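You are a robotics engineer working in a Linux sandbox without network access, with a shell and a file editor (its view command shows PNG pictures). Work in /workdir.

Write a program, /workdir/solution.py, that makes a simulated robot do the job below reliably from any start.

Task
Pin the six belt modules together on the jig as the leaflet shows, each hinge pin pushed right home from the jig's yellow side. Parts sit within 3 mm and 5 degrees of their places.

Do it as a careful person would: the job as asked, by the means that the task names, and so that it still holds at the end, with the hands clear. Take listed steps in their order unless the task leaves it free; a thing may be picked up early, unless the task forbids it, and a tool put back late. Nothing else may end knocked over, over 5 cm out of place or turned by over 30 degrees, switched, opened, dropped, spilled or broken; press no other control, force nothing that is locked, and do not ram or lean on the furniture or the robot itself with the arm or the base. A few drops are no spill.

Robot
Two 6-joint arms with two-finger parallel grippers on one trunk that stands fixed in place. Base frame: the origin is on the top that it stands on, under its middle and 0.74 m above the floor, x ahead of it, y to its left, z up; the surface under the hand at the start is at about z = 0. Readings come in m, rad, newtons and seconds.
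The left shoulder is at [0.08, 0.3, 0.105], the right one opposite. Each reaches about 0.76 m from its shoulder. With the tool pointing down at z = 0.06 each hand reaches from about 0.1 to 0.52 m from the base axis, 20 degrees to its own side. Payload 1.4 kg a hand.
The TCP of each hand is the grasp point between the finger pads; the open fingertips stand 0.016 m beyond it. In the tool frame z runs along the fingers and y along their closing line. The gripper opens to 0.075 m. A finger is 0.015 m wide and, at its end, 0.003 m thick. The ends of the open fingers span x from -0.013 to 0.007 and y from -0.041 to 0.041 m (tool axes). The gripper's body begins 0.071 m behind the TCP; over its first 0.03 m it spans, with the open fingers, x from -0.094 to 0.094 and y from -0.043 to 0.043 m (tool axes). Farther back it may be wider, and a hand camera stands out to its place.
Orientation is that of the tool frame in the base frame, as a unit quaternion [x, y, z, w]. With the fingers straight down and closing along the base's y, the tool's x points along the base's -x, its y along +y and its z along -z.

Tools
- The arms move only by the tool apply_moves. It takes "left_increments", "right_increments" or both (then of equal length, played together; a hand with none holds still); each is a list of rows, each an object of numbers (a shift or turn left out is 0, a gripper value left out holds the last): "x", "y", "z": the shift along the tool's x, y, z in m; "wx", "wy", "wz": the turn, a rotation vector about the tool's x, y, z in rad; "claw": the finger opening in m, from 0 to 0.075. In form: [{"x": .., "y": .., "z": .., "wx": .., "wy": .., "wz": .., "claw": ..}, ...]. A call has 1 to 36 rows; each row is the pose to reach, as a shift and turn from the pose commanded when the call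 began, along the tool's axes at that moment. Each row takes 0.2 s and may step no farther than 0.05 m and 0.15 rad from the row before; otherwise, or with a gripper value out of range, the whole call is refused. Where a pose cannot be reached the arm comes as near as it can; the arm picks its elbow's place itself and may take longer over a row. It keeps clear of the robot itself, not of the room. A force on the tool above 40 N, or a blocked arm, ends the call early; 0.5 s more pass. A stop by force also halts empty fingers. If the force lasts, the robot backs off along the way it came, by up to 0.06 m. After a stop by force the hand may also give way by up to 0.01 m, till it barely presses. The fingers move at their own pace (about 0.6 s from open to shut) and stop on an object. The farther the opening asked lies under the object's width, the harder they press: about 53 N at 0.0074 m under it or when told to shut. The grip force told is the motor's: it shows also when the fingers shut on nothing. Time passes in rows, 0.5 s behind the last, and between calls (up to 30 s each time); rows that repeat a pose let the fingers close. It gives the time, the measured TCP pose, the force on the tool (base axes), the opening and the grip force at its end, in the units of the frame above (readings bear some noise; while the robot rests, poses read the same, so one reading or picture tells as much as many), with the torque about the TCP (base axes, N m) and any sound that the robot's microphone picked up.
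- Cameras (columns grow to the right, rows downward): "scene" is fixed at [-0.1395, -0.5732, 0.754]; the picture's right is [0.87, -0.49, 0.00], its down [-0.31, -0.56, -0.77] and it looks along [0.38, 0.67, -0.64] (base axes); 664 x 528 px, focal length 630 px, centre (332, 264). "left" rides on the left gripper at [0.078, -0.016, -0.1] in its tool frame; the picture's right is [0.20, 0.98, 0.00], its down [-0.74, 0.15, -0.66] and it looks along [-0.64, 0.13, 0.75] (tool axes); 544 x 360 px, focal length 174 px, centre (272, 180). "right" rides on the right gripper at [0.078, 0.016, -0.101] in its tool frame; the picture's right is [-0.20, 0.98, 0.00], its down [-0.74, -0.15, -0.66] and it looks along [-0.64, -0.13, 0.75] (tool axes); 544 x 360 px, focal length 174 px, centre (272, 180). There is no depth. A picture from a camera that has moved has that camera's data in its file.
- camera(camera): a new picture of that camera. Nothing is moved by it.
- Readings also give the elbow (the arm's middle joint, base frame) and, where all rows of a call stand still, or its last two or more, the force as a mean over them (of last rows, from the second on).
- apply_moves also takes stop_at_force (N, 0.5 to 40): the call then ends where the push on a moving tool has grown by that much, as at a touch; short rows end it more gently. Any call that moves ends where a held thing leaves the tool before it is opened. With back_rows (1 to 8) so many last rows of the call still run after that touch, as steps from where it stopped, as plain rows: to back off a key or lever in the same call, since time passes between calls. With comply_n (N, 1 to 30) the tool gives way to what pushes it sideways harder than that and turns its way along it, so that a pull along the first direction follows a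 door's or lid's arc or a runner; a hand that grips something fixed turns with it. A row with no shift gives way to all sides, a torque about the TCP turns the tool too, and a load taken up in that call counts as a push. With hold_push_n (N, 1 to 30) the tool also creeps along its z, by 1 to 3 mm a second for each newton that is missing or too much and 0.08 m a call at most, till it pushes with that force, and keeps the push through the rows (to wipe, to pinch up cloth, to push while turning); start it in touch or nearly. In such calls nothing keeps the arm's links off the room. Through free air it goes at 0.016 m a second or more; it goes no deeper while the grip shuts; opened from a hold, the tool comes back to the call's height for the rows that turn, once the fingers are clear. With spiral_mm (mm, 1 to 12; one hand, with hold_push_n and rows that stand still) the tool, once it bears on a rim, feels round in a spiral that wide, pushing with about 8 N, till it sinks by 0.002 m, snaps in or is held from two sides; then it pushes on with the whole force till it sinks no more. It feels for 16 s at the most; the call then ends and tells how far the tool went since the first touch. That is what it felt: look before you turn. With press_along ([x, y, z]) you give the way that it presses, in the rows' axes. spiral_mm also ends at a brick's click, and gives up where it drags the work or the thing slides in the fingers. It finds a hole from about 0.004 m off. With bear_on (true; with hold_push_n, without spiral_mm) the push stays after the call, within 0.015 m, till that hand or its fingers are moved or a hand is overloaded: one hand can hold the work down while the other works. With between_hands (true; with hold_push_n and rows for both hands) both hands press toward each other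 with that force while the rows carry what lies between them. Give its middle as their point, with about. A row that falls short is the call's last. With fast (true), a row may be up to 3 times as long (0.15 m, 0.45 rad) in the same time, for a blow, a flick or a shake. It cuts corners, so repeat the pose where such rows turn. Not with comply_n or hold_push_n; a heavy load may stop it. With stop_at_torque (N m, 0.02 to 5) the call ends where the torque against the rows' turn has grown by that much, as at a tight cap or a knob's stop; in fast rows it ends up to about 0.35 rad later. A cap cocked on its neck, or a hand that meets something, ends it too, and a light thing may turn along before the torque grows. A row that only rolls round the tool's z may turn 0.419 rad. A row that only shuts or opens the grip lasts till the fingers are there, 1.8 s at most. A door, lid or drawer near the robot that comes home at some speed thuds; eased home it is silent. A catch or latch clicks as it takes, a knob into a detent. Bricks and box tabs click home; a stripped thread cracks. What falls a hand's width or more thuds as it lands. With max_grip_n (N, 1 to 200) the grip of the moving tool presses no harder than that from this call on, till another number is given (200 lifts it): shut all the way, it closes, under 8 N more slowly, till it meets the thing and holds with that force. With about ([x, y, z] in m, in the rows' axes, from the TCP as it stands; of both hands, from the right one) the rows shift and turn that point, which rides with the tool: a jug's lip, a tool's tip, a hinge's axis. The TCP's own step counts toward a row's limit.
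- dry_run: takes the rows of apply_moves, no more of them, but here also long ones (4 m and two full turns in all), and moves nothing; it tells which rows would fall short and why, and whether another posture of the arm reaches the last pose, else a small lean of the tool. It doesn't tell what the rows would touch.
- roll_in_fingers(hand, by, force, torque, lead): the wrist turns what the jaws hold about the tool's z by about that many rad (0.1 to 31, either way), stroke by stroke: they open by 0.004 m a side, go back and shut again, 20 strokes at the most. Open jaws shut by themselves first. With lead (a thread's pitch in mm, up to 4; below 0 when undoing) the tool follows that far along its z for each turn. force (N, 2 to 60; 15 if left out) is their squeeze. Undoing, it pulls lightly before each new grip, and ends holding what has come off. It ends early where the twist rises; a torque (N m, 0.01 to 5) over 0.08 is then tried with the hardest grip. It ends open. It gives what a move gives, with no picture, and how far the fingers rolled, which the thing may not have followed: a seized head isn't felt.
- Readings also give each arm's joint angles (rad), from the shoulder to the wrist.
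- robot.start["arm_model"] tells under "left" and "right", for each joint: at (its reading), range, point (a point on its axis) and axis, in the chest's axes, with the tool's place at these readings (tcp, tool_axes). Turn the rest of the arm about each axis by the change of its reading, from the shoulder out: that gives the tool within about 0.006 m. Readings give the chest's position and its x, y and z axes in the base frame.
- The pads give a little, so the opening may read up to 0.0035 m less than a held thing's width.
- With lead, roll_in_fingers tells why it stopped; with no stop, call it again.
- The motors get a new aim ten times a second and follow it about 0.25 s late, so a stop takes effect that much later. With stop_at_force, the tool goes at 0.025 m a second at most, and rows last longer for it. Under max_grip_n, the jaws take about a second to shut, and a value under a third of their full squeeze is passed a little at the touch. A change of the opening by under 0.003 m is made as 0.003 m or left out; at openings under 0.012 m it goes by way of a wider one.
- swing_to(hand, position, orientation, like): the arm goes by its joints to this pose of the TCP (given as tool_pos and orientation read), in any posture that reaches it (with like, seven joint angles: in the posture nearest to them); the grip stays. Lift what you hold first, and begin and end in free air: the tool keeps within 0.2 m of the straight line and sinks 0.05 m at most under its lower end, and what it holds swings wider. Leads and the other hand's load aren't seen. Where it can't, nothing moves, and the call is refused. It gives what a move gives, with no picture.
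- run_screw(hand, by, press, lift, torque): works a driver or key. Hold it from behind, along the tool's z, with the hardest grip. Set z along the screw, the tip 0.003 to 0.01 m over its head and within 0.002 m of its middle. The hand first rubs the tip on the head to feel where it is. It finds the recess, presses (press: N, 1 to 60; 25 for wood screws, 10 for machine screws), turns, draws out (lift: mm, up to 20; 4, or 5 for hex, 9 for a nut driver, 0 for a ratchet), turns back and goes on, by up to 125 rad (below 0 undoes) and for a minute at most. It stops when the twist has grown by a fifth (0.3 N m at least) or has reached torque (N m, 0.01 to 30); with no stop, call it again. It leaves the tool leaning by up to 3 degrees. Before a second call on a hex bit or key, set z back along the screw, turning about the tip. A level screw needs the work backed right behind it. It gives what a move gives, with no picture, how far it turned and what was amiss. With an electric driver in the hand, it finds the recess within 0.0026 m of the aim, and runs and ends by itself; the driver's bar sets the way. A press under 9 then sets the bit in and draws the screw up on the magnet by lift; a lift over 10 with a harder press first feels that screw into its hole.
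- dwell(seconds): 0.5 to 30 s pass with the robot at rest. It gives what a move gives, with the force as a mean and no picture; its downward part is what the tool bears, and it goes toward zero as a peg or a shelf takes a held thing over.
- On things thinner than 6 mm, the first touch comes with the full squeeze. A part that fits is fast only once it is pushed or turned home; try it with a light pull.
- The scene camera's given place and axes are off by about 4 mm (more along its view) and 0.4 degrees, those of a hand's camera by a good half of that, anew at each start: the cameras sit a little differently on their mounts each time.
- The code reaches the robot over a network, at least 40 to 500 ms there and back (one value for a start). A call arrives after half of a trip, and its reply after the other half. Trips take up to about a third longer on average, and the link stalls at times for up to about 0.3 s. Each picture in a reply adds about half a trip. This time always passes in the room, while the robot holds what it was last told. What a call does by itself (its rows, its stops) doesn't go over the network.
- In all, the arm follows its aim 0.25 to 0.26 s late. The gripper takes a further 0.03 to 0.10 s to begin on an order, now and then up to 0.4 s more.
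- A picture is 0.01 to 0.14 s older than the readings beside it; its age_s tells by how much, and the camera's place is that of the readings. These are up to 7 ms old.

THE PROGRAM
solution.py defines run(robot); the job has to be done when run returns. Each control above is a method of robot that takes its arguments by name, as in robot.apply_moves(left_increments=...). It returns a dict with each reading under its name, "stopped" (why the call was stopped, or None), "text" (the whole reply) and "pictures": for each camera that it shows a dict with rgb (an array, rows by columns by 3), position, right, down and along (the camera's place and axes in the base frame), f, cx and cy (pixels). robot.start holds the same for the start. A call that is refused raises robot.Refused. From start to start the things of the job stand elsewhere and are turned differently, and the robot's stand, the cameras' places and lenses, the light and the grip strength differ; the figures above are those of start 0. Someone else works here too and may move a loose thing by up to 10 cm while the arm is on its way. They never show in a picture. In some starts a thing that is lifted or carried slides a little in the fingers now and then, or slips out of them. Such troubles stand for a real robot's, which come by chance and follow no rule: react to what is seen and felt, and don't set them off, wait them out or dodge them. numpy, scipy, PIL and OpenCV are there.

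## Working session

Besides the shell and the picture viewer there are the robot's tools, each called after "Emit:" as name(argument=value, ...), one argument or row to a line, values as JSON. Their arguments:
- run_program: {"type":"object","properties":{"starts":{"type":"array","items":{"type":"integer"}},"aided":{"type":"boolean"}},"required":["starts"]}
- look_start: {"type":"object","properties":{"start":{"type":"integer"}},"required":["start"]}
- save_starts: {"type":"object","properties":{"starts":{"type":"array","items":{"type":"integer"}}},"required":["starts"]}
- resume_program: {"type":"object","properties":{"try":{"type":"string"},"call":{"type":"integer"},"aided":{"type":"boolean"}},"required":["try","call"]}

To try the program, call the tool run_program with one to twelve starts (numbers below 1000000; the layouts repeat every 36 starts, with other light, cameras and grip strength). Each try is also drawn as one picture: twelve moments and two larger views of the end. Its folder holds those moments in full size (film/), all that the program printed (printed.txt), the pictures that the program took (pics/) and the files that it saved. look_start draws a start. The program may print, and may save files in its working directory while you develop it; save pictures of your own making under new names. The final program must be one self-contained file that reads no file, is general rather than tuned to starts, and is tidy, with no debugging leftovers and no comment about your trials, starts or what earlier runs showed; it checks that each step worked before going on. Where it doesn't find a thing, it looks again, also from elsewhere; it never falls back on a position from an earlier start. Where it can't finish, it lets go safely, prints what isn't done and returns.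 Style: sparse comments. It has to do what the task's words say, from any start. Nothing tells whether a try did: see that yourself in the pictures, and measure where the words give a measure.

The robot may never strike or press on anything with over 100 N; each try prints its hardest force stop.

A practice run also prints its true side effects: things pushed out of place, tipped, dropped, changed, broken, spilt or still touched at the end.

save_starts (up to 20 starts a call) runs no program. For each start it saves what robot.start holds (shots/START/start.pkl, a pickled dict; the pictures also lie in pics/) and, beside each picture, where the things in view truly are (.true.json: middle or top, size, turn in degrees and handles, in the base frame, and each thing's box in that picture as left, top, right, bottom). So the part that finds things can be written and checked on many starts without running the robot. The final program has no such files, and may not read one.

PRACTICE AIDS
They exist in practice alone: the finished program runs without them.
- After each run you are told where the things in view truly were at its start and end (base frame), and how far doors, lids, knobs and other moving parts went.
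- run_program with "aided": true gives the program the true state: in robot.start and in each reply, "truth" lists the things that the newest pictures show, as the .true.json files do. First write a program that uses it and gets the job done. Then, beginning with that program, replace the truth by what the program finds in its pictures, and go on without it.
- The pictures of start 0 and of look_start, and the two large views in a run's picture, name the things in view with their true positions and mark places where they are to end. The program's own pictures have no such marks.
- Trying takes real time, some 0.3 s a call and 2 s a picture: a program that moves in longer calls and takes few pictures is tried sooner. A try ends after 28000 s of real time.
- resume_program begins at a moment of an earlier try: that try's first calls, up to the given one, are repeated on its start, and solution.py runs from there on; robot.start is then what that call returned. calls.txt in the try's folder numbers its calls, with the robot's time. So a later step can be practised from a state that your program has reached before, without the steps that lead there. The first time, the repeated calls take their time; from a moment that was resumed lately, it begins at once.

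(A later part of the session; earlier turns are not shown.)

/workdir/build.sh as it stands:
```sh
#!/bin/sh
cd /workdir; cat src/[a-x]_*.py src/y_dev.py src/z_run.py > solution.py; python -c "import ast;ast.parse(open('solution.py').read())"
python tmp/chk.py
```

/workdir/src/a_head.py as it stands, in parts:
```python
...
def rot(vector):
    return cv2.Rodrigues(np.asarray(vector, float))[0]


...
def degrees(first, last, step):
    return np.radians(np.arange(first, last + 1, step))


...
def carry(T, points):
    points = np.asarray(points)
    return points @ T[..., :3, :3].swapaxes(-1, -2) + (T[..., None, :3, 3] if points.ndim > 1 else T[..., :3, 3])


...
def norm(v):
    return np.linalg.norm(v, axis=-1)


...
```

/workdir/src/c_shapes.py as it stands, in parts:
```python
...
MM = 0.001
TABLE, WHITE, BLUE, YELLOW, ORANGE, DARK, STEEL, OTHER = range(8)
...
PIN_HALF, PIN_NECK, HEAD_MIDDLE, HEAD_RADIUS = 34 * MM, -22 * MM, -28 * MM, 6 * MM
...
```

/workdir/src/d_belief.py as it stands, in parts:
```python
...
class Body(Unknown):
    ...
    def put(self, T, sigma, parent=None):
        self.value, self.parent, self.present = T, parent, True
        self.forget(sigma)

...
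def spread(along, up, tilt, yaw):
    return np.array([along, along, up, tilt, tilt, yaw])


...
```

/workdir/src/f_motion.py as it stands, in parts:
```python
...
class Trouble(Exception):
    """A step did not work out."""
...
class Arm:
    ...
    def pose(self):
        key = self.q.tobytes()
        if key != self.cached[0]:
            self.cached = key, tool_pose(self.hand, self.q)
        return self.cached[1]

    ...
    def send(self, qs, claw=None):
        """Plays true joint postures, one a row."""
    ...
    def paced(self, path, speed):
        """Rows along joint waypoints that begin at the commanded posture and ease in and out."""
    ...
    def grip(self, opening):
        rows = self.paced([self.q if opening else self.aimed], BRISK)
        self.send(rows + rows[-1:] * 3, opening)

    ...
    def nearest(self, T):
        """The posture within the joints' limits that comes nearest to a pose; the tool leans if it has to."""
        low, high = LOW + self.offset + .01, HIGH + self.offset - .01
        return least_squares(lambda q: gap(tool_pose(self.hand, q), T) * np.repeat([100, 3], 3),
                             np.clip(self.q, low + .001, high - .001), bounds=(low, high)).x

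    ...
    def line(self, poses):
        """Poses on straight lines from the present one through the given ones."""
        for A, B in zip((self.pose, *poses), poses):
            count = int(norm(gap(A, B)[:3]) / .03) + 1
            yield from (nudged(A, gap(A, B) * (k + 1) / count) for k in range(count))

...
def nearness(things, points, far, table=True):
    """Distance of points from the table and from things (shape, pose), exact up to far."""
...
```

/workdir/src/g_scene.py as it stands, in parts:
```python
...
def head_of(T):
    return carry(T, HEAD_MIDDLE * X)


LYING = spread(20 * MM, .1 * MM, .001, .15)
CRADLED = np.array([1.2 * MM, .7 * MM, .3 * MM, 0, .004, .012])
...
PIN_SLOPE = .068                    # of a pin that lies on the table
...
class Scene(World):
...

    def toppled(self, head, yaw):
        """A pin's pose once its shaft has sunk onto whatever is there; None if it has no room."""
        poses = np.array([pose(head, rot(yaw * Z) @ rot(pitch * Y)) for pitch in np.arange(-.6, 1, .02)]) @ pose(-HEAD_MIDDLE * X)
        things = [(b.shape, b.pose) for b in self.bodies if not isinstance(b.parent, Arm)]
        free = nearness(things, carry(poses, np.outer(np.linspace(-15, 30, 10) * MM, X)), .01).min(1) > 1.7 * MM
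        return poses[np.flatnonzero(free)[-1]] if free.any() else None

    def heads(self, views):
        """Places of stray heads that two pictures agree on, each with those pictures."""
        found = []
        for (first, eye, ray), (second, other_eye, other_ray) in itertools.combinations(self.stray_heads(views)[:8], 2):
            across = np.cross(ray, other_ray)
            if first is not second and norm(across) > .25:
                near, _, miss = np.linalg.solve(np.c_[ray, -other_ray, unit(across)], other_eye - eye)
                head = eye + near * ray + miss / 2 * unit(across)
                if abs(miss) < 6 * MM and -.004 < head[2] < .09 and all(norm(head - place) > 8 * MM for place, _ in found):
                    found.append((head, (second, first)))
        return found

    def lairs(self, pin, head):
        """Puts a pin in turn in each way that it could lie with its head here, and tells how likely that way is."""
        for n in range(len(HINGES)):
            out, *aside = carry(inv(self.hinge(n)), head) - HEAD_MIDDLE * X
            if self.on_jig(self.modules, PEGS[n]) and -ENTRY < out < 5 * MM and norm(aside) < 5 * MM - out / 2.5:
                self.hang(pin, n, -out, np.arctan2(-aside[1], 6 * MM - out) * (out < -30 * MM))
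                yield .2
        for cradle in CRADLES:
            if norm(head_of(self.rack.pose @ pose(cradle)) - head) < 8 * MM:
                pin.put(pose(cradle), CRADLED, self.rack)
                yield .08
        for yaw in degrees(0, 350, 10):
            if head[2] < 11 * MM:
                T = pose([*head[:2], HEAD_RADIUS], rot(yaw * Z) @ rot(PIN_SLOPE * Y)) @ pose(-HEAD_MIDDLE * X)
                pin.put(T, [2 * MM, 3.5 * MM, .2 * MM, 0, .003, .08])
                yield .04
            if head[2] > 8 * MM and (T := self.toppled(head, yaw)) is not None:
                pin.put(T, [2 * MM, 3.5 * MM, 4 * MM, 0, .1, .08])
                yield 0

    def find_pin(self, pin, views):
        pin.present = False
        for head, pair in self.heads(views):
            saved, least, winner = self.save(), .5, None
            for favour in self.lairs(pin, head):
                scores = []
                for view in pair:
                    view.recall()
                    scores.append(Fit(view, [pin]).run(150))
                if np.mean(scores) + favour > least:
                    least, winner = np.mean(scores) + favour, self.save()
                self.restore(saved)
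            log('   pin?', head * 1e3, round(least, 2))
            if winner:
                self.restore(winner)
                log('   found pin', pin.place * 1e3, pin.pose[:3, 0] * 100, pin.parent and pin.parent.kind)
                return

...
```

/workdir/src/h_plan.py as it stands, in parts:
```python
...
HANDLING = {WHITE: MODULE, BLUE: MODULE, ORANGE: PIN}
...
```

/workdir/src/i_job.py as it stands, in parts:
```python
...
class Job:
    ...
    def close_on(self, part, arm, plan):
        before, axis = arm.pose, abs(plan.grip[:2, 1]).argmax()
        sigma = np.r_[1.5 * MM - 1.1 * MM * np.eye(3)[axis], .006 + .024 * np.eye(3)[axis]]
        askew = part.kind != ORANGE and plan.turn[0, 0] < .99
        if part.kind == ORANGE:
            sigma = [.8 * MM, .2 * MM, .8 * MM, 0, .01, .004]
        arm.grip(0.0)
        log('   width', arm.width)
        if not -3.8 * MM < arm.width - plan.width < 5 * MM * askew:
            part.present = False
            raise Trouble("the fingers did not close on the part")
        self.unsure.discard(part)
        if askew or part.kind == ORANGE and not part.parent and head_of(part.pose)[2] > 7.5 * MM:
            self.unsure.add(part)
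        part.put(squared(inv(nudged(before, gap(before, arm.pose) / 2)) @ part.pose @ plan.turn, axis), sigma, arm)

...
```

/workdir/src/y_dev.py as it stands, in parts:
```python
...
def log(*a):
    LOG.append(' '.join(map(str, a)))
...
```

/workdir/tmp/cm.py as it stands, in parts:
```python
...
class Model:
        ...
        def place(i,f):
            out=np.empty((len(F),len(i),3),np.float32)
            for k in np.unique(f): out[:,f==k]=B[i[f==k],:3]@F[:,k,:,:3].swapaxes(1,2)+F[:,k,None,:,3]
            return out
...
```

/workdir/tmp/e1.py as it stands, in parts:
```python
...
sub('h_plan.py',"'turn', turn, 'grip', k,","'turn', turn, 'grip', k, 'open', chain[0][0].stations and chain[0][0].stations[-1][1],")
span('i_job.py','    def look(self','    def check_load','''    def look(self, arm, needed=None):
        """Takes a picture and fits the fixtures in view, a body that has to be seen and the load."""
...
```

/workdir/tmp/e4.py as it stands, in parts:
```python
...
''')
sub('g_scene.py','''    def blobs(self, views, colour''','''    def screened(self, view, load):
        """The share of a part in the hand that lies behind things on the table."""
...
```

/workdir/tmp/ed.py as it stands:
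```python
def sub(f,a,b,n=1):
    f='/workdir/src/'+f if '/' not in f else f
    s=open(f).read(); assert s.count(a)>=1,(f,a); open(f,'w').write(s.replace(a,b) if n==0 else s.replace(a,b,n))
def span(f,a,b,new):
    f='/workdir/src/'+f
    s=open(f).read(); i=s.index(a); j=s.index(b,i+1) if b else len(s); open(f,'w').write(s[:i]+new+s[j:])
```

View /workdir/tmp/leaflets.png

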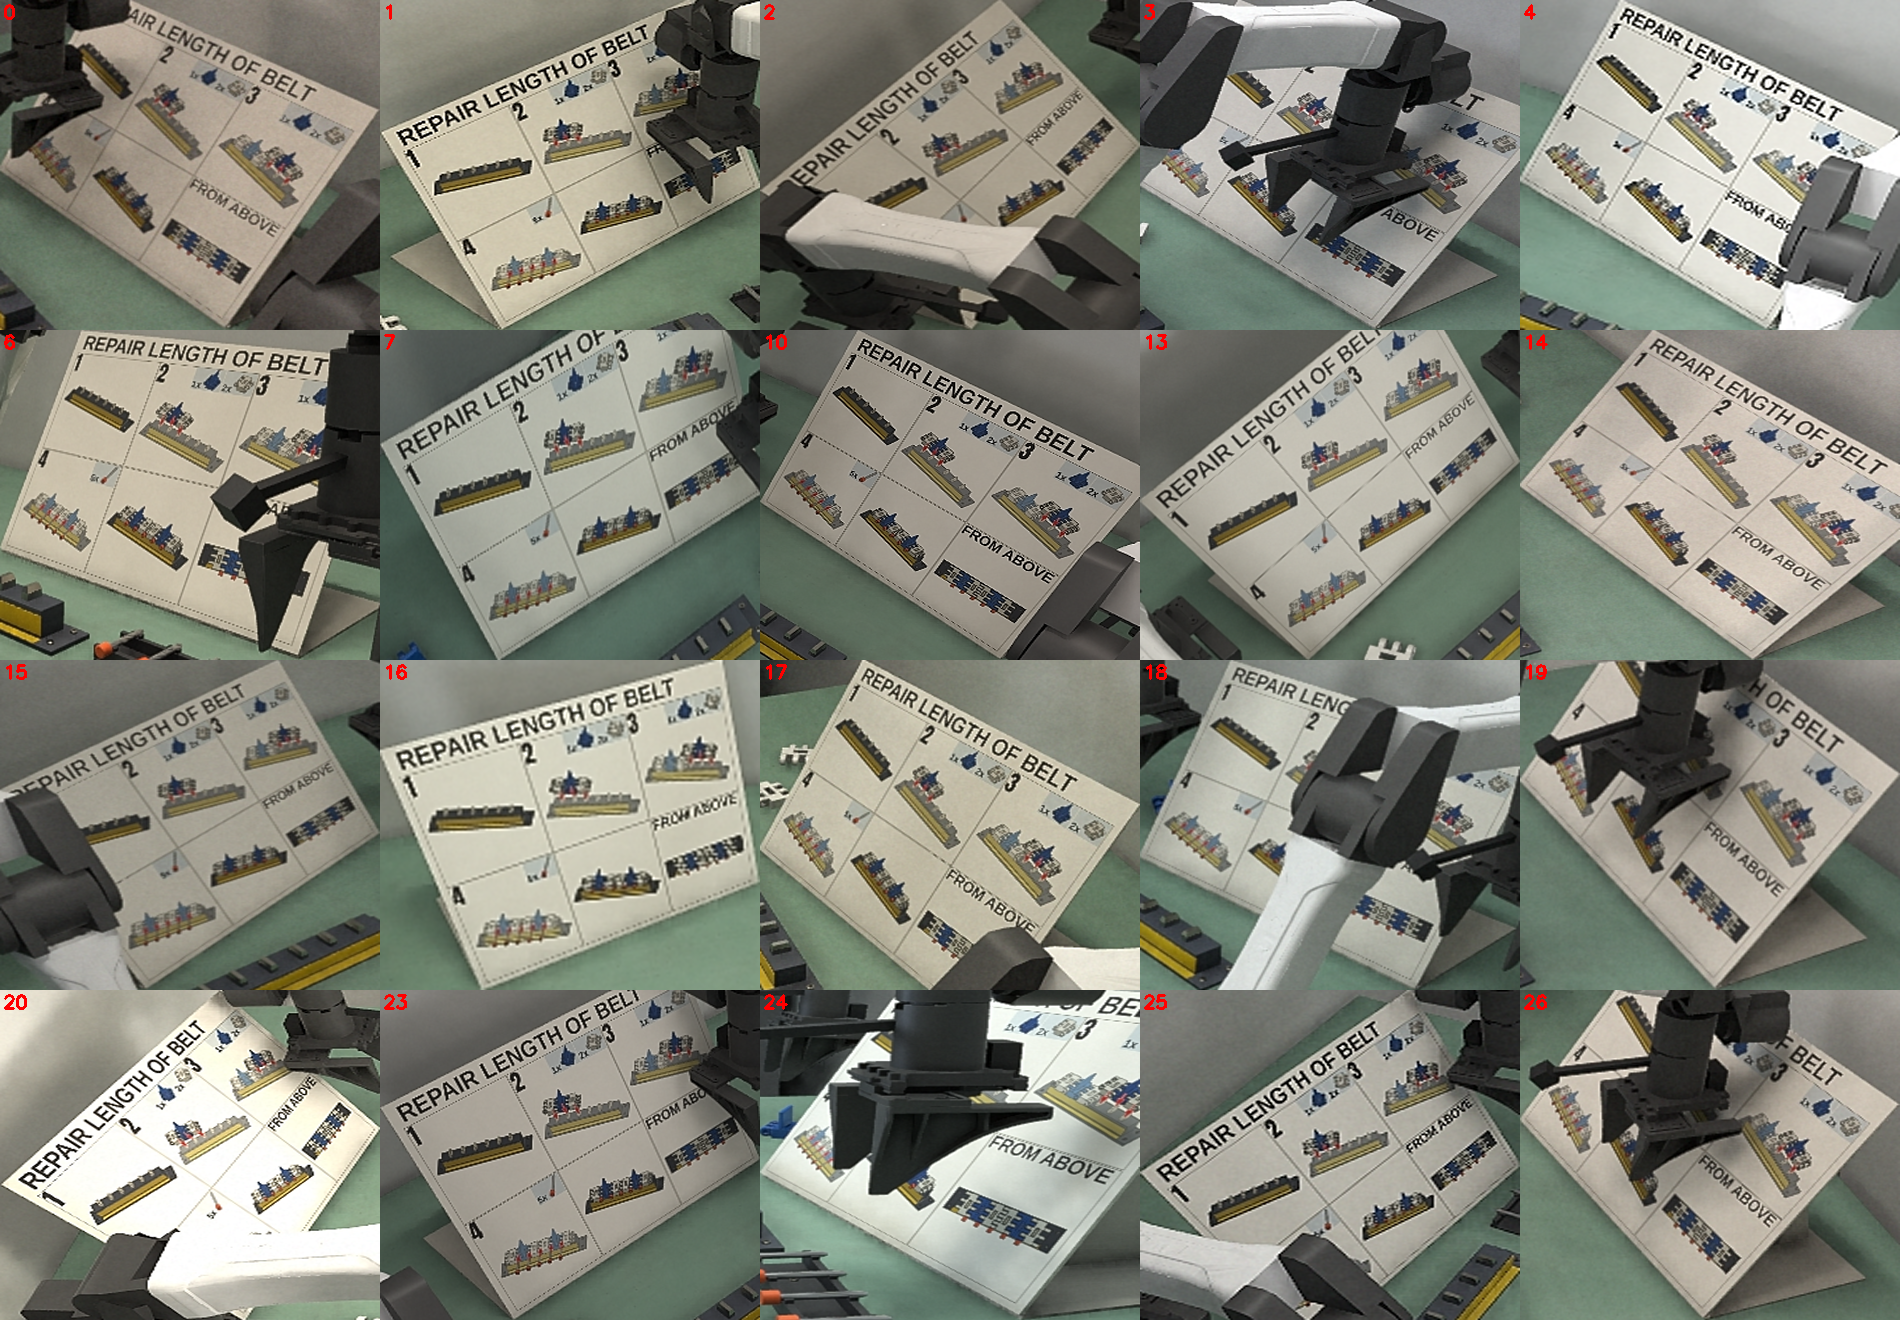

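```bash
cd /workdir && ls runs/039_start1000/pics | grep png | tail -50 | tr '\n' ' '; echo; sed -n 380,440p runs/039_start1000/calls.txt | awk '{printf "%s:%s:%s ", $1,$2,substr($4,1,1)}'; echo; grep -n -B22 -A22 'TROUBLE' runs/040_start1008/log.txt | cut -c1-170 | tail -90
```

```text
330_left.png 333_left.png 335_left.png 349_left.png 353_right.png 355_right.png 359_right.png 362_right.png 364_right.png 366_right.png 374_right.png 377_right.png 384_left.png 386_left.png 401_left.png 405_right.png 407_right.png 409_right.png 412_right.png 416_right.png 418_right.png 430_right.png 433_right.png 436_right.png 438_right.png 450_right.png 455_right.png 457_right.png 460_right.png 465_right.png 467_right.png 468_scene.png 472_right.png 474_right.png 477_right.png 480_right.png 484_right.png 486_right.png 488_right.png 499_right.png 502_right.png 504_right.png 506_right.png 507_scene.png 512_right.png 514_right.png 516_right.png 519_left.png 524_right.png 526_right.png 
380:910.5:c 381:913.0:a 382:914.7:a 383:915.0:c 384:917.8:a 385:919.0:a 386:919.2:c 387:923.6:a 388:923.8:c 389:925.8:a 390:927.0:a 391:928.1:a 392:929.3:a 393:930.4:a 394:931.6:a 395:932.7:a 396:936.7:a 397:938.2:a 398:939.6:a 399:941.1:a 400:941.4:c 401:953.0:a 402:962.2:a 403:968.1:a 404:968.4:c 405:973.4:a 406:973.6:c 407:976.2:a 408:977.4:a 409:977.6:c 410:979.7:a 411:982.1:a 412:983.5:a 413:986.1:a 414:986.3:c 415:990.3:a 416:990.5:c 417:991.0:c 418:1003.6:a 419:1012.4:a 420:1019.2:a 421:1019.5:c 422:1024.1:a 423:1024.4:c 424:1027.5:a 425:1028.7:a 426:1028.9:c 427:1031.0:a 428:1033.2:a 429:1033.4:c 430:1042.9:a 431:1045.8:a 432:1046.1:c 433:1050.0:a 434:1050.3:c 435:1054.0:a 436:1054.3:c 437:1056.2:a 438:1057.4:a 439:1058.5:a 440:1059.7:a 
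227-   seated 0.9213893657931119 [-0.2 -0.3  0.6 -8.4 11.  -0.6]
228-CHECKPOINT pin 1 is not home 140
229-PLAN 4 [215.4  -4.7  20.7] right 15.56 turn 3 grip 13 open 0.024 variant 0 rest [300.  79.   0.] [(1, 0, 72), (1, 40, 72)]
230-      [146] jig ok s0.84 [-12.1 -12.3  13.4  11.5   6.7  -6.4]
231-      [146] rack ok s0.83 [ 0.1  0.1  0.  -0.3 -0.5 -0.5]
232-      [148] jig ok s0.86 [-0.   1.1 -0.4  0.3 -0.7 -2. ]
233-      [148] rack ok s0.78 [ 0.3  0.3 -0.9  1.2  0.9 -0.2]
234-   miss [-0.9 -0.3  0.1  0.4 -1.9 -5.8]
235-      [153] jig ok s0.87 [-1.9  0.3 -0.8 -0.9  0.7  1.2]
236-      [153] rack ok s0.79 [-0.2 -0.2  0.2  0.   0.4 -0.9]
237-   at part [-0.3 -1.4 -0.2 -1.6  1.6 -1. ]
238-   width 0.0105
239-      [156] jig ok s0.85 [ -1.  -17.8  13.2  16.6   3.   -7.8]
240-      [156] rack ok s0.83 [ 0.3  0.1  0.4 -0.9 -1.   1.8]
241-      [156] 4 ok s0.60 
242-      [156] 4 ok s0.70 
243-   load 0.6 0.7 0.36
244-      [158] jig ok s0.83 [ -2.4 -10.2   7.7  19.1  -0.6 -14.1]
245-      [158] 4 ok s0.30 
246-      [158] 4 ok s0.62 
247-   load 0.3 0.62 4.98
248:TROUBLE pin 1 is not home a part is not in the fingers as it was
249-CHECKPOINT pin 1 is not home 159
250-PLAN 4 [ 308.4 -420.4  223.6] right 22.23 turn 0 grip 0 open [] variant 1 rest [300.   77.9   0. ] [(1, 0, 71), (1, 55, 71)]
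251-      [162] jig ok s0.85 [-0.6 -1.6 -1.   2.7  4.   0.1]
252-      [162] 4 ok s0.54 
253-      [162] 4 ok s0.69 
254-   load 0.54 0.69 1.6
255-CHECKPOINT pin 1 is not home 167
256-PLAN 4 [300.   77.8   4.5] right 19.64 turn 3 grip 71 open 0.024 variant 55 rest None []
257-      [170] jig ok s0.84 [-11.2  -8.3   9.1   5.3  -4.7  -7.6]
258-      [170] 4 ok s0.72 [ 0.1 -0.1  0.   0.   0.1 -0. ]
259-      [172] jig ok s0.82 [ -7.1  -8.8   7.9  17.2   2.  -19. ]
260-      [172] 4 ok s0.79 [ 0.   0.   0.  -0.1 -0.   0. ]
261-   miss [-0.3 -1.1 -0.6  1.2 -0.3 -1.2]
262-      [175] jig ok s0.79 [ -7.3  -6.    4.5  14.8   0.5 -18.9]
263-      [175] 4 ok s0.62 [-0.  -0.1  0.   0.   0.2 -0.1]
264-   at part [-1.3 -0.5 -0.2 -2.3  1.1  1.8]
265-   width 0.0043
266-      [178] jig ok s0.82 [-3.8 -4.3  8.7  7.5 -7.5 -5.7]
267-      [178] 4 ok s0.83 
268-      [178] 4 ok s0.89 
269-   load 0.83 0.89 0.7
270-      [180] jig ok s0.78 [-5.7 -9.  13.8 33.7 11.  -2.2]
--
280-   fed 53 [-0.2 -0.9 -2.2]
281-   fed 50 [ 0.6 -0.8  0.1]
282-   fed 46 [ 0.2 -0.5  0.1]
283-   fed 42 [ 2.1 -0.5  0.4]
284-   fed 38 [-2.3  0.6 -0.3]
285-   fed 34 [ 0.3 -0.4  0.1]
286-      [196] jig ok s0.72 [ -1.1 -14.6  17.   35.8  -8.8 -29.1]
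287-   fed to 37.607498136109754
288-   fed 34 [-0.5  0.4 -0.3]
289-      [198] jig ok s0.72 [ -5.8 -15.4  17.2  35.   -7.9 -28.3]
290-   fed to 34.04441130799854
291-      [201] jig ok s0.77 [ -4.7  -9.2   8.1  34.3  -3.3 -19.9]
292-      [201] 4 FAIL s0.00 
293-   pin out 34.031490882258346 None [ 0.1 -0.  -2.5]
294-PUSH 0 left 7.79 lean -30 roll -30 yaw 90
295-      [207] jig ok s0.82 [ 21.    2.8  14.9 -10.5 -35.2  -5.9]
296-      [209] jig ok s0.78 [ 25.6   1.2  18.5 -15.3 -33.6   7.2]
297-   miss [ 0.1  0.4 -1.1  1.9 -2.3  0.9]
298-   pushed [  5.5  -0.2  -2.5  -0.1 -22.   10.3]
299-      [224] jig ok s0.83 [ 15.9   5.8  16.5 -11.  -29.7  -5. ]
300-      [224] 4 ok s0.74 
301-   pin out 4.665212511921535 0.85324574 [ 0.  -0.1 -0.2]
302:TROUBLE pin 1 is not home a pin does not go home
303-CHECKPOINT pin 1 is not home 224
304-PUSH 0 right 0.8 lean 10 roll 45 yaw 90
305-      [229] jig ok s0.83 [  0.2 -15.   26.4  14.4   9.8   4.1]
306-      [231] jig ok s0.80 [ -4.6 -15.9  21.1  12.    7.7  13.3]
307-   miss [ 0.4 -0.6 -0.2  0.9  4.   1.6]
308-   pushed [-0.5 -2.5 -2.1 -8.9 -3.  -0.5]
309-      [239] jig ok s0.83 [  0.3 -12.1  11.9  29.5  12.2   8.6]
310-      [239] 4 ok s0.83 
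311-   pin out -1.3498738113805475 0.96574414 [ 0.  -0.1 -0.3]
312-CHECKPOINT pin 2 is not home 239
313-PLAN 4 [212.  -51.1  20.7] right 9.08 turn 3 grip 43 open 0.024 variant 39 rest None []
314-      [243] jig ok s0.92 [-2.3 -0.1 -1.3  0.5  1.5  4.6]
315-      [243] rack ok s0.86 [-0.9 -0.5  1.3 -1.8 -1.  -1.8]
316-      [245] rack ok s0.87 [-0.6  0.1  0.1 -3.1 -0.1 -3.1]
317-   miss [ 1.1 -0.3  0.8  1.2  1.1 -4. ]
318-      [247] rack ok s0.88 [ 1.3  0.8 -0.5 -2.1 -1.5 -2.7]
319-   at part [ 0.6 -0.4  0.7  0.6 -1.5 -4.7]
320-   width 0.0046
321-      [250] jig ok s0.92 [-1.5  0.3  0.4  2.4  1.   3.3]
322-      [250] rack ok s0.87 [-0.2 -0.1  0.3 -0.4 -0.5 -0.1]
323-      [250] 4 ok s0.84 
324-      [250] 4 ok s0.85 
```

```bash
cd /workdir && cat > tmp/m.py <<'E'
import sys, cv2, numpy as np, glob
d=sys.argv[1]; T=[]
for n in sys.argv[2:]:
    f=glob.glob(f'/workdir/runs/{d}/pics/{int(n):03d}_*.png')[0]; im=cv2.resize(cv2.imread(f),(544,360)); cv2.putText(im,n,(3,18),0,.6,(0,0,255),2); T.append(im)
while len(T)%3: T.append(T[0]*0)
cv2.imwrite('/workdir/tmp/a.png',np.vstack([np.hstack(T[i:i+3]) for i in range(0,len(T),3)]))
E
python tmp/m.py 039_start1000 412 416 418 430 433 436 438 450 455 457 460 465; sed -n 345,382p runs/039_start1000/calls.txt | awk '{printf "%s:%s:%s ", $1,$2,substr($4,1,1)}'; cat runs/039_start1000/pics/450_right.json
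```

```text
345:828.0:a 346:829.2:a 347:830.3:a 348:831.5:a 349:835.4:a 350:837.0:a 351:838.3:a 352:839.8:a 353:840.1:c 354:854.3:a 355:861.5:a 356:861.7:c 357:866.6:a 358:866.9:c 359:869.5:a 360:869.8:c 361:872.5:a 362:874.7:a 363:875.0:c 364:883.0:a 365:889.6:a 366:893.1:a 367:893.4:c 368:897.8:a 369:898.0:c 370:899.9:a 371:901.0:a 372:902.2:a 373:903.4:a 374:904.5:a 375:905.7:a 376:906.8:a 377:908.0:a 378:909.1:a 379:910.3:a 380:910.5:c 381:913.0:a 382:914.7:a {"position": [0.2353, -0.1486, 0.1873], "right": [-0.1777, -0.9478, 0.2648], "down": [-0.7238, 0.3081, 0.6175], "along": [-0.6668, -0.082, -0.7407], "f": 173.9, "cx": 272.0, "cy": 180.0, "age_s": 0.107}
```

View /workdir/tmp/a.png

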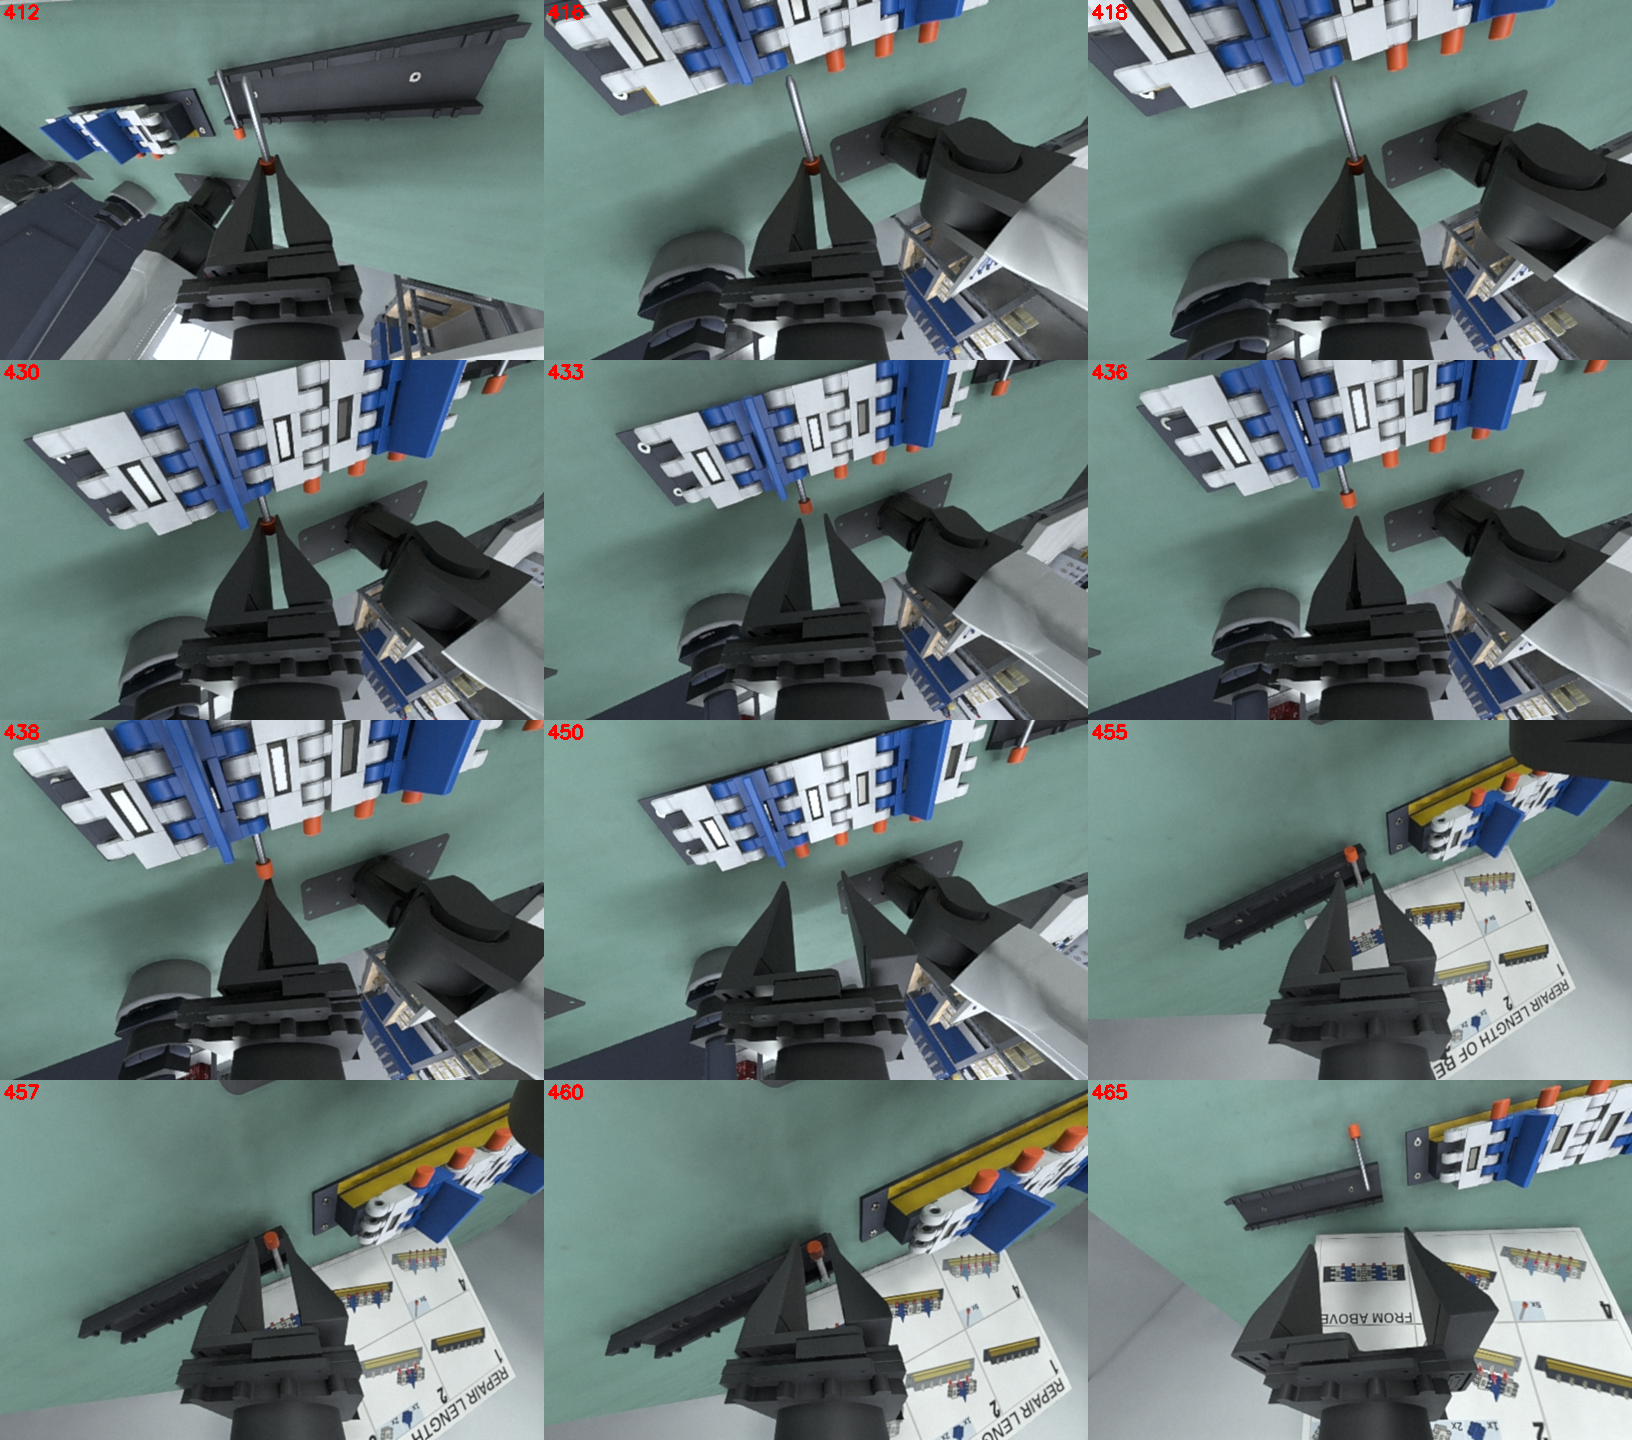

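```bash
cd /workdir && python tmp/m.py 039_start1000 472 474 477 480 484 486 488 499 502 504 506 514
```

```text
(no output)
```

View /workdir/tmp/a.png

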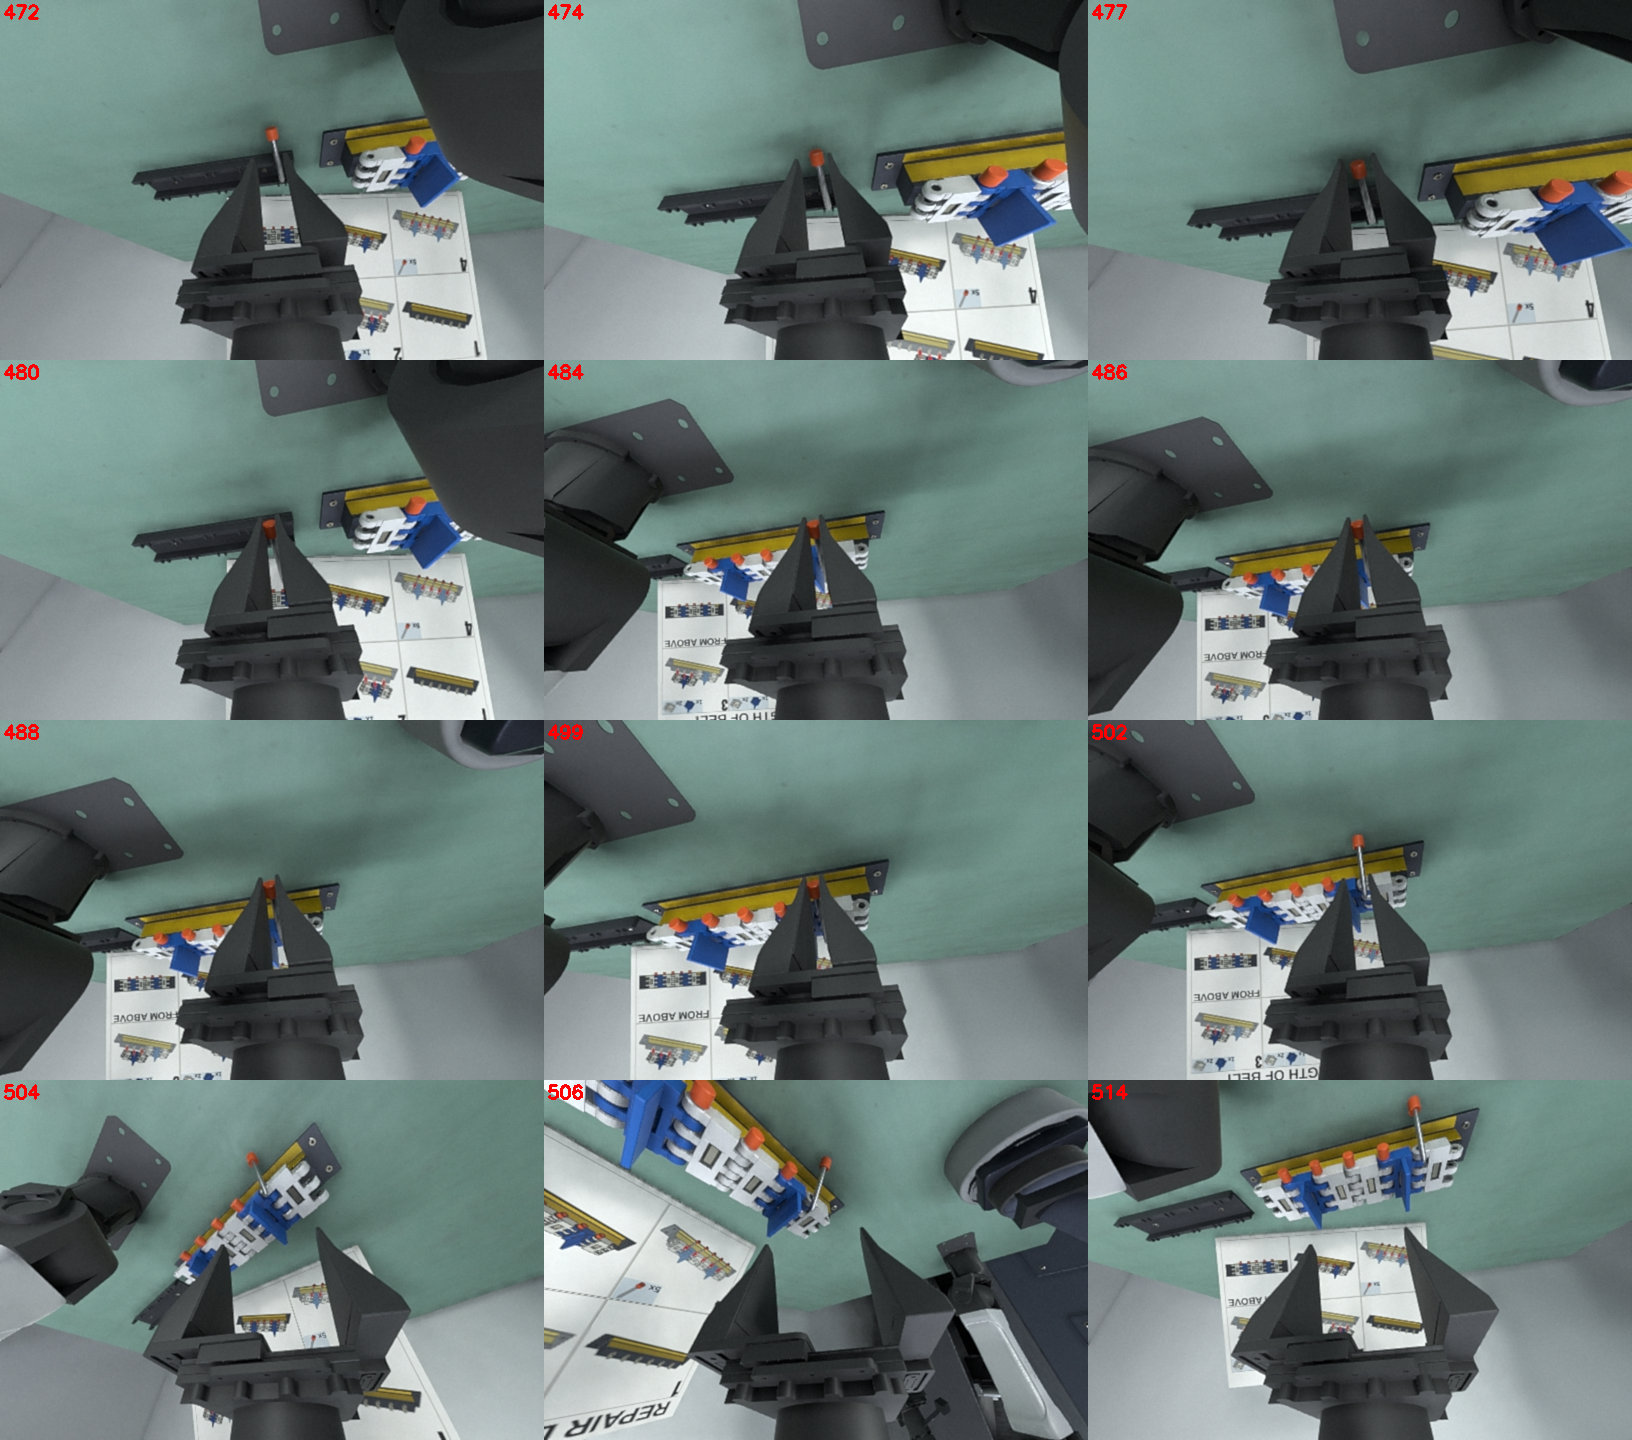

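```bash
cd /workdir && python - <<'E'
import sys; sys.path.insert(0,'tmp')
from ed import *
span('g_scene.py', "    def toppled(self", "    def heads(self", '''    def unhindered(self, poses):
        """Whether a pin's shaft has room at these poses."""
        things = [(b.shape, b.pose) for b in self.bodies if not isinstance(b.parent, Arm)]
        return nearness(things, carry(poses, np.outer(np.linspace(-15, 30, 10) * MM, X)), .01).min(-1) > 1.7 * MM

''')
span('g_scene.py', "        for yaw in degrees(0, 350, 10):\n            if head[2] < 11", "    def find_pin", '''        pin.present = False
        flats = np.array([lying([*head[:2], HEAD_RADIUS], yaw, PIN_SLOPE) for yaw in degrees(0, 350, 10)])
        slants = np.array([[lying(np.maximum(head, [-1, -1, 7 * MM]), yaw, pitch) for pitch in np.arange(-1.3, 1, .02)]
                           for yaw in degrees(0, 350, 10)])
        flat_fits = self.unhindered(flats) & (head[2] < 11 * MM)
        for flat, fits, poses, free in zip(flats, flat_fits, slants, [self.unhindered(poses) for poses in slants]):
            if fits:
                pin.put(flat, [2 * MM, 3.5 * MM, .2 * MM, 0, .003, .08])
                yield .04
            if free.any() and (head[2] > 8 * MM or not fits):
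                pin.put(poses[free][-1], [2 * MM, 3.5 * MM, 4 * MM, 0, .1, .08])
                yield 0

''')
sub('g_scene.py', "LYING = spread(", "def lying(head, yaw, pitch):\n    return pose(head, rot(yaw * Z) @ rot(pitch * Y)) @ pose(-HEAD_MIDDLE * X)\n\n\nLYING = spread(")
sub('i_job.py', "if askew or part.kind == ORANGE and not part.parent and head_of(part.pose)[2] > 7.5 * MM:", "propped = part.kind == ORANGE and not part.parent and part.place[2] > 5.5 * MM\n        if askew or propped:")
open('src/y_dev.py','a').write('''
DROP = {ORANGE: 1.0, WHITE: .4, BLUE: .6}
_withdraw, _dropped, _rng = Arm.withdraw, set(), np.random.default_rng()
def _w(arm, *poses):
    load = arm.load
    if DROP and load and id(load) not in _dropped and arm.pose[2, 3] < .05:
        _dropped.add(id(load))
        if _rng.random() < DROP[load.kind]:
            rows = arm.paced([arm.nearest(T) for T in arm.line(poses)], .06); k = _rng.integers(2, len(rows) - 1)
            arm.send(rows[:k]); log('DROP', load.kind, load.place * 1e3)
            try: arm.send(rows[k:], arm.width + 5 * MM)
            except Trouble: pass
            arm.send(rows[-1:] * 4, arm.width + 5 * MM); arm.grip(0.0)
            raise Trouble('dropped on purpose')
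    return _withdraw(arm, *poses)
Arm.withdraw = _w
_survey = Scene.survey
def _s(sc, views):
    lost = sc.lost; _survey(sc, views)
    for b in lost:
        if b.present and b.kind in HANDLING and len(sc.robot.log) > 30 and sc.robot.truth:
            t = min(sc.robot.truth, key=lambda t: norm(np.array(t['centre'][:2]) - b.place[:2]))
            log('   FOUND', b.kind, b.place * 1e3, 'yaw %.0f pitch %.0f' % (np.degrees(np.arctan2(b.pose[1, 0], b.pose[0, 0])) - 90, np.degrees(np.arcsin(b.pose[2, 0]))), 'truth', t['name'], np.array(t['centre']) * 1e3, t['yaw'], t.get('foot_top_z'))
Scene.survey = _s
''')
E
sed -n '/def lairs/,/def matches/p' src/g_scene.py; ./build.sh; python - <<'E'
import pickle
L=pickle.load(open('/workdir/runs/040_start1008/log.pkl','rb'))
print(L[0][2]['truth'][0]); print([ (n, bool(r.get('truth'))) for n,k,r in L[10:20]])
E
```

```text
    def lairs(self, pin, head):
        """Puts a pin in turn in each way that it could lie with its head here, and tells how likely that way is."""
        for n in range(len(HINGES)):
            out, *aside = carry(inv(self.hinge(n)), head) - HEAD_MIDDLE * X
            if self.on_jig(self.modules, PEGS[n]) and -ENTRY < out < 5 * MM and norm(aside) < 5 * MM - out / 2.5:
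                self.hang(pin, n, -out, np.arctan2(-aside[1], 6 * MM - out) * (out < -30 * MM))
                yield .2
        for cradle in CRADLES:
            if norm(head_of(self.rack.pose @ pose(cradle)) - head) < 8 * MM:
                pin.put(pose(cradle), CRADLED, self.rack)
                yield .08
        pin.present = False
        flats = np.array([lying([*head[:2], HEAD_RADIUS], yaw, PIN_SLOPE) for yaw in degrees(0, 350, 10)])
        slants = np.array([[lying(np.maximum(head, [-1, -1, 7 * MM]), yaw, pitch) for pitch in np.arange(-1.3, 1, .02)]
                           for yaw in degrees(0, 350, 10)])
        flat_fits = self.unhindered(flats) & (head[2] < 11 * MM)
        for flat, fits, poses, free in zip(flats, flat_fits, slants, [self.unhindered(poses) for poses in slants]):
            if fits:
                pin.put(flat, [2 * MM, 3.5 * MM, .2 * MM, 0, .003, .08])
                yield .04
            if free.any() and (head[2] > 8 * MM or not fits):
                pin.put(poses[free][-1], [2 * MM, 3.5 * MM, 4 * MM, 0, .1, .08])
                yield 0

    def find_pin(self, pin, views):
        pin.present = False
        for head, pair in self.heads(views):
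            saved, least, winner = self.save(), .5, None
            for favour in self.lairs(pin, head):
                scores = []
                for view in pair:
                    view.recall()
                    scores.append(Fit(view, [pin]).run(150))
                if np.mean(scores) + favour > least:
                    least, winner = np.mean(scores) + favour, self.save()
                self.restore(saved)
            log('   pin?', head * 1e3, round(least, 2))
            if winner:
                self.restore(winner)
                log('   found pin', pin.place * 1e3, pin.pose[:3, 0] * 100, pin.parent and pin.parent.kind)
                return

    def matches(self, view, body):
{'name': 'belt module', 'centre': [0.175, 0.423, 0.008], 'size': [0.054, 0.055, 0.016], 'yaw': -173.0, 'tilt': 0, 'foot_top_z': [0.0, 0.016]}
[('apply_moves', True), ('apply_moves', True), ('camera', True), ('apply_moves', True), ('camera', True), ('apply_moves', True), ('camera', True), ('apply_moves', True), ('camera', True), ('apply_moves', True)]
```

```bash
cd /workdir && python - <<'E'
import sys; sys.path.insert(0,'tmp')
from ed import *
span('g_scene.py', "        pin.present = False\n        flats", "    def find_pin", '''        for yaw in degrees(0, 350, 10):
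            flat = lying([*head[:2], HEAD_RADIUS], yaw, PIN_SLOPE)
            if fits := head[2] < 11 * MM and self.unhindered(flat):
                pin.put(flat, [2 * MM, 3.5 * MM, .2 * MM, 0, .003, .08])
                yield .04
            slants = np.array([lying([*head[:2], max(head[2], 7 * MM)], yaw, pitch) for pitch in np.arange(-1.3, 1, .02)])
            slants = slants[self.unhindered(slants)]
            if len(slants) and (head[2] > 8 * MM or not fits):
                pin.put(slants[-1], [2 * MM, 3.5 * MM, 4 * MM, 0, .1, .08])
                yield 0

''')
E
./build.sh
```

```text
(no output)
```

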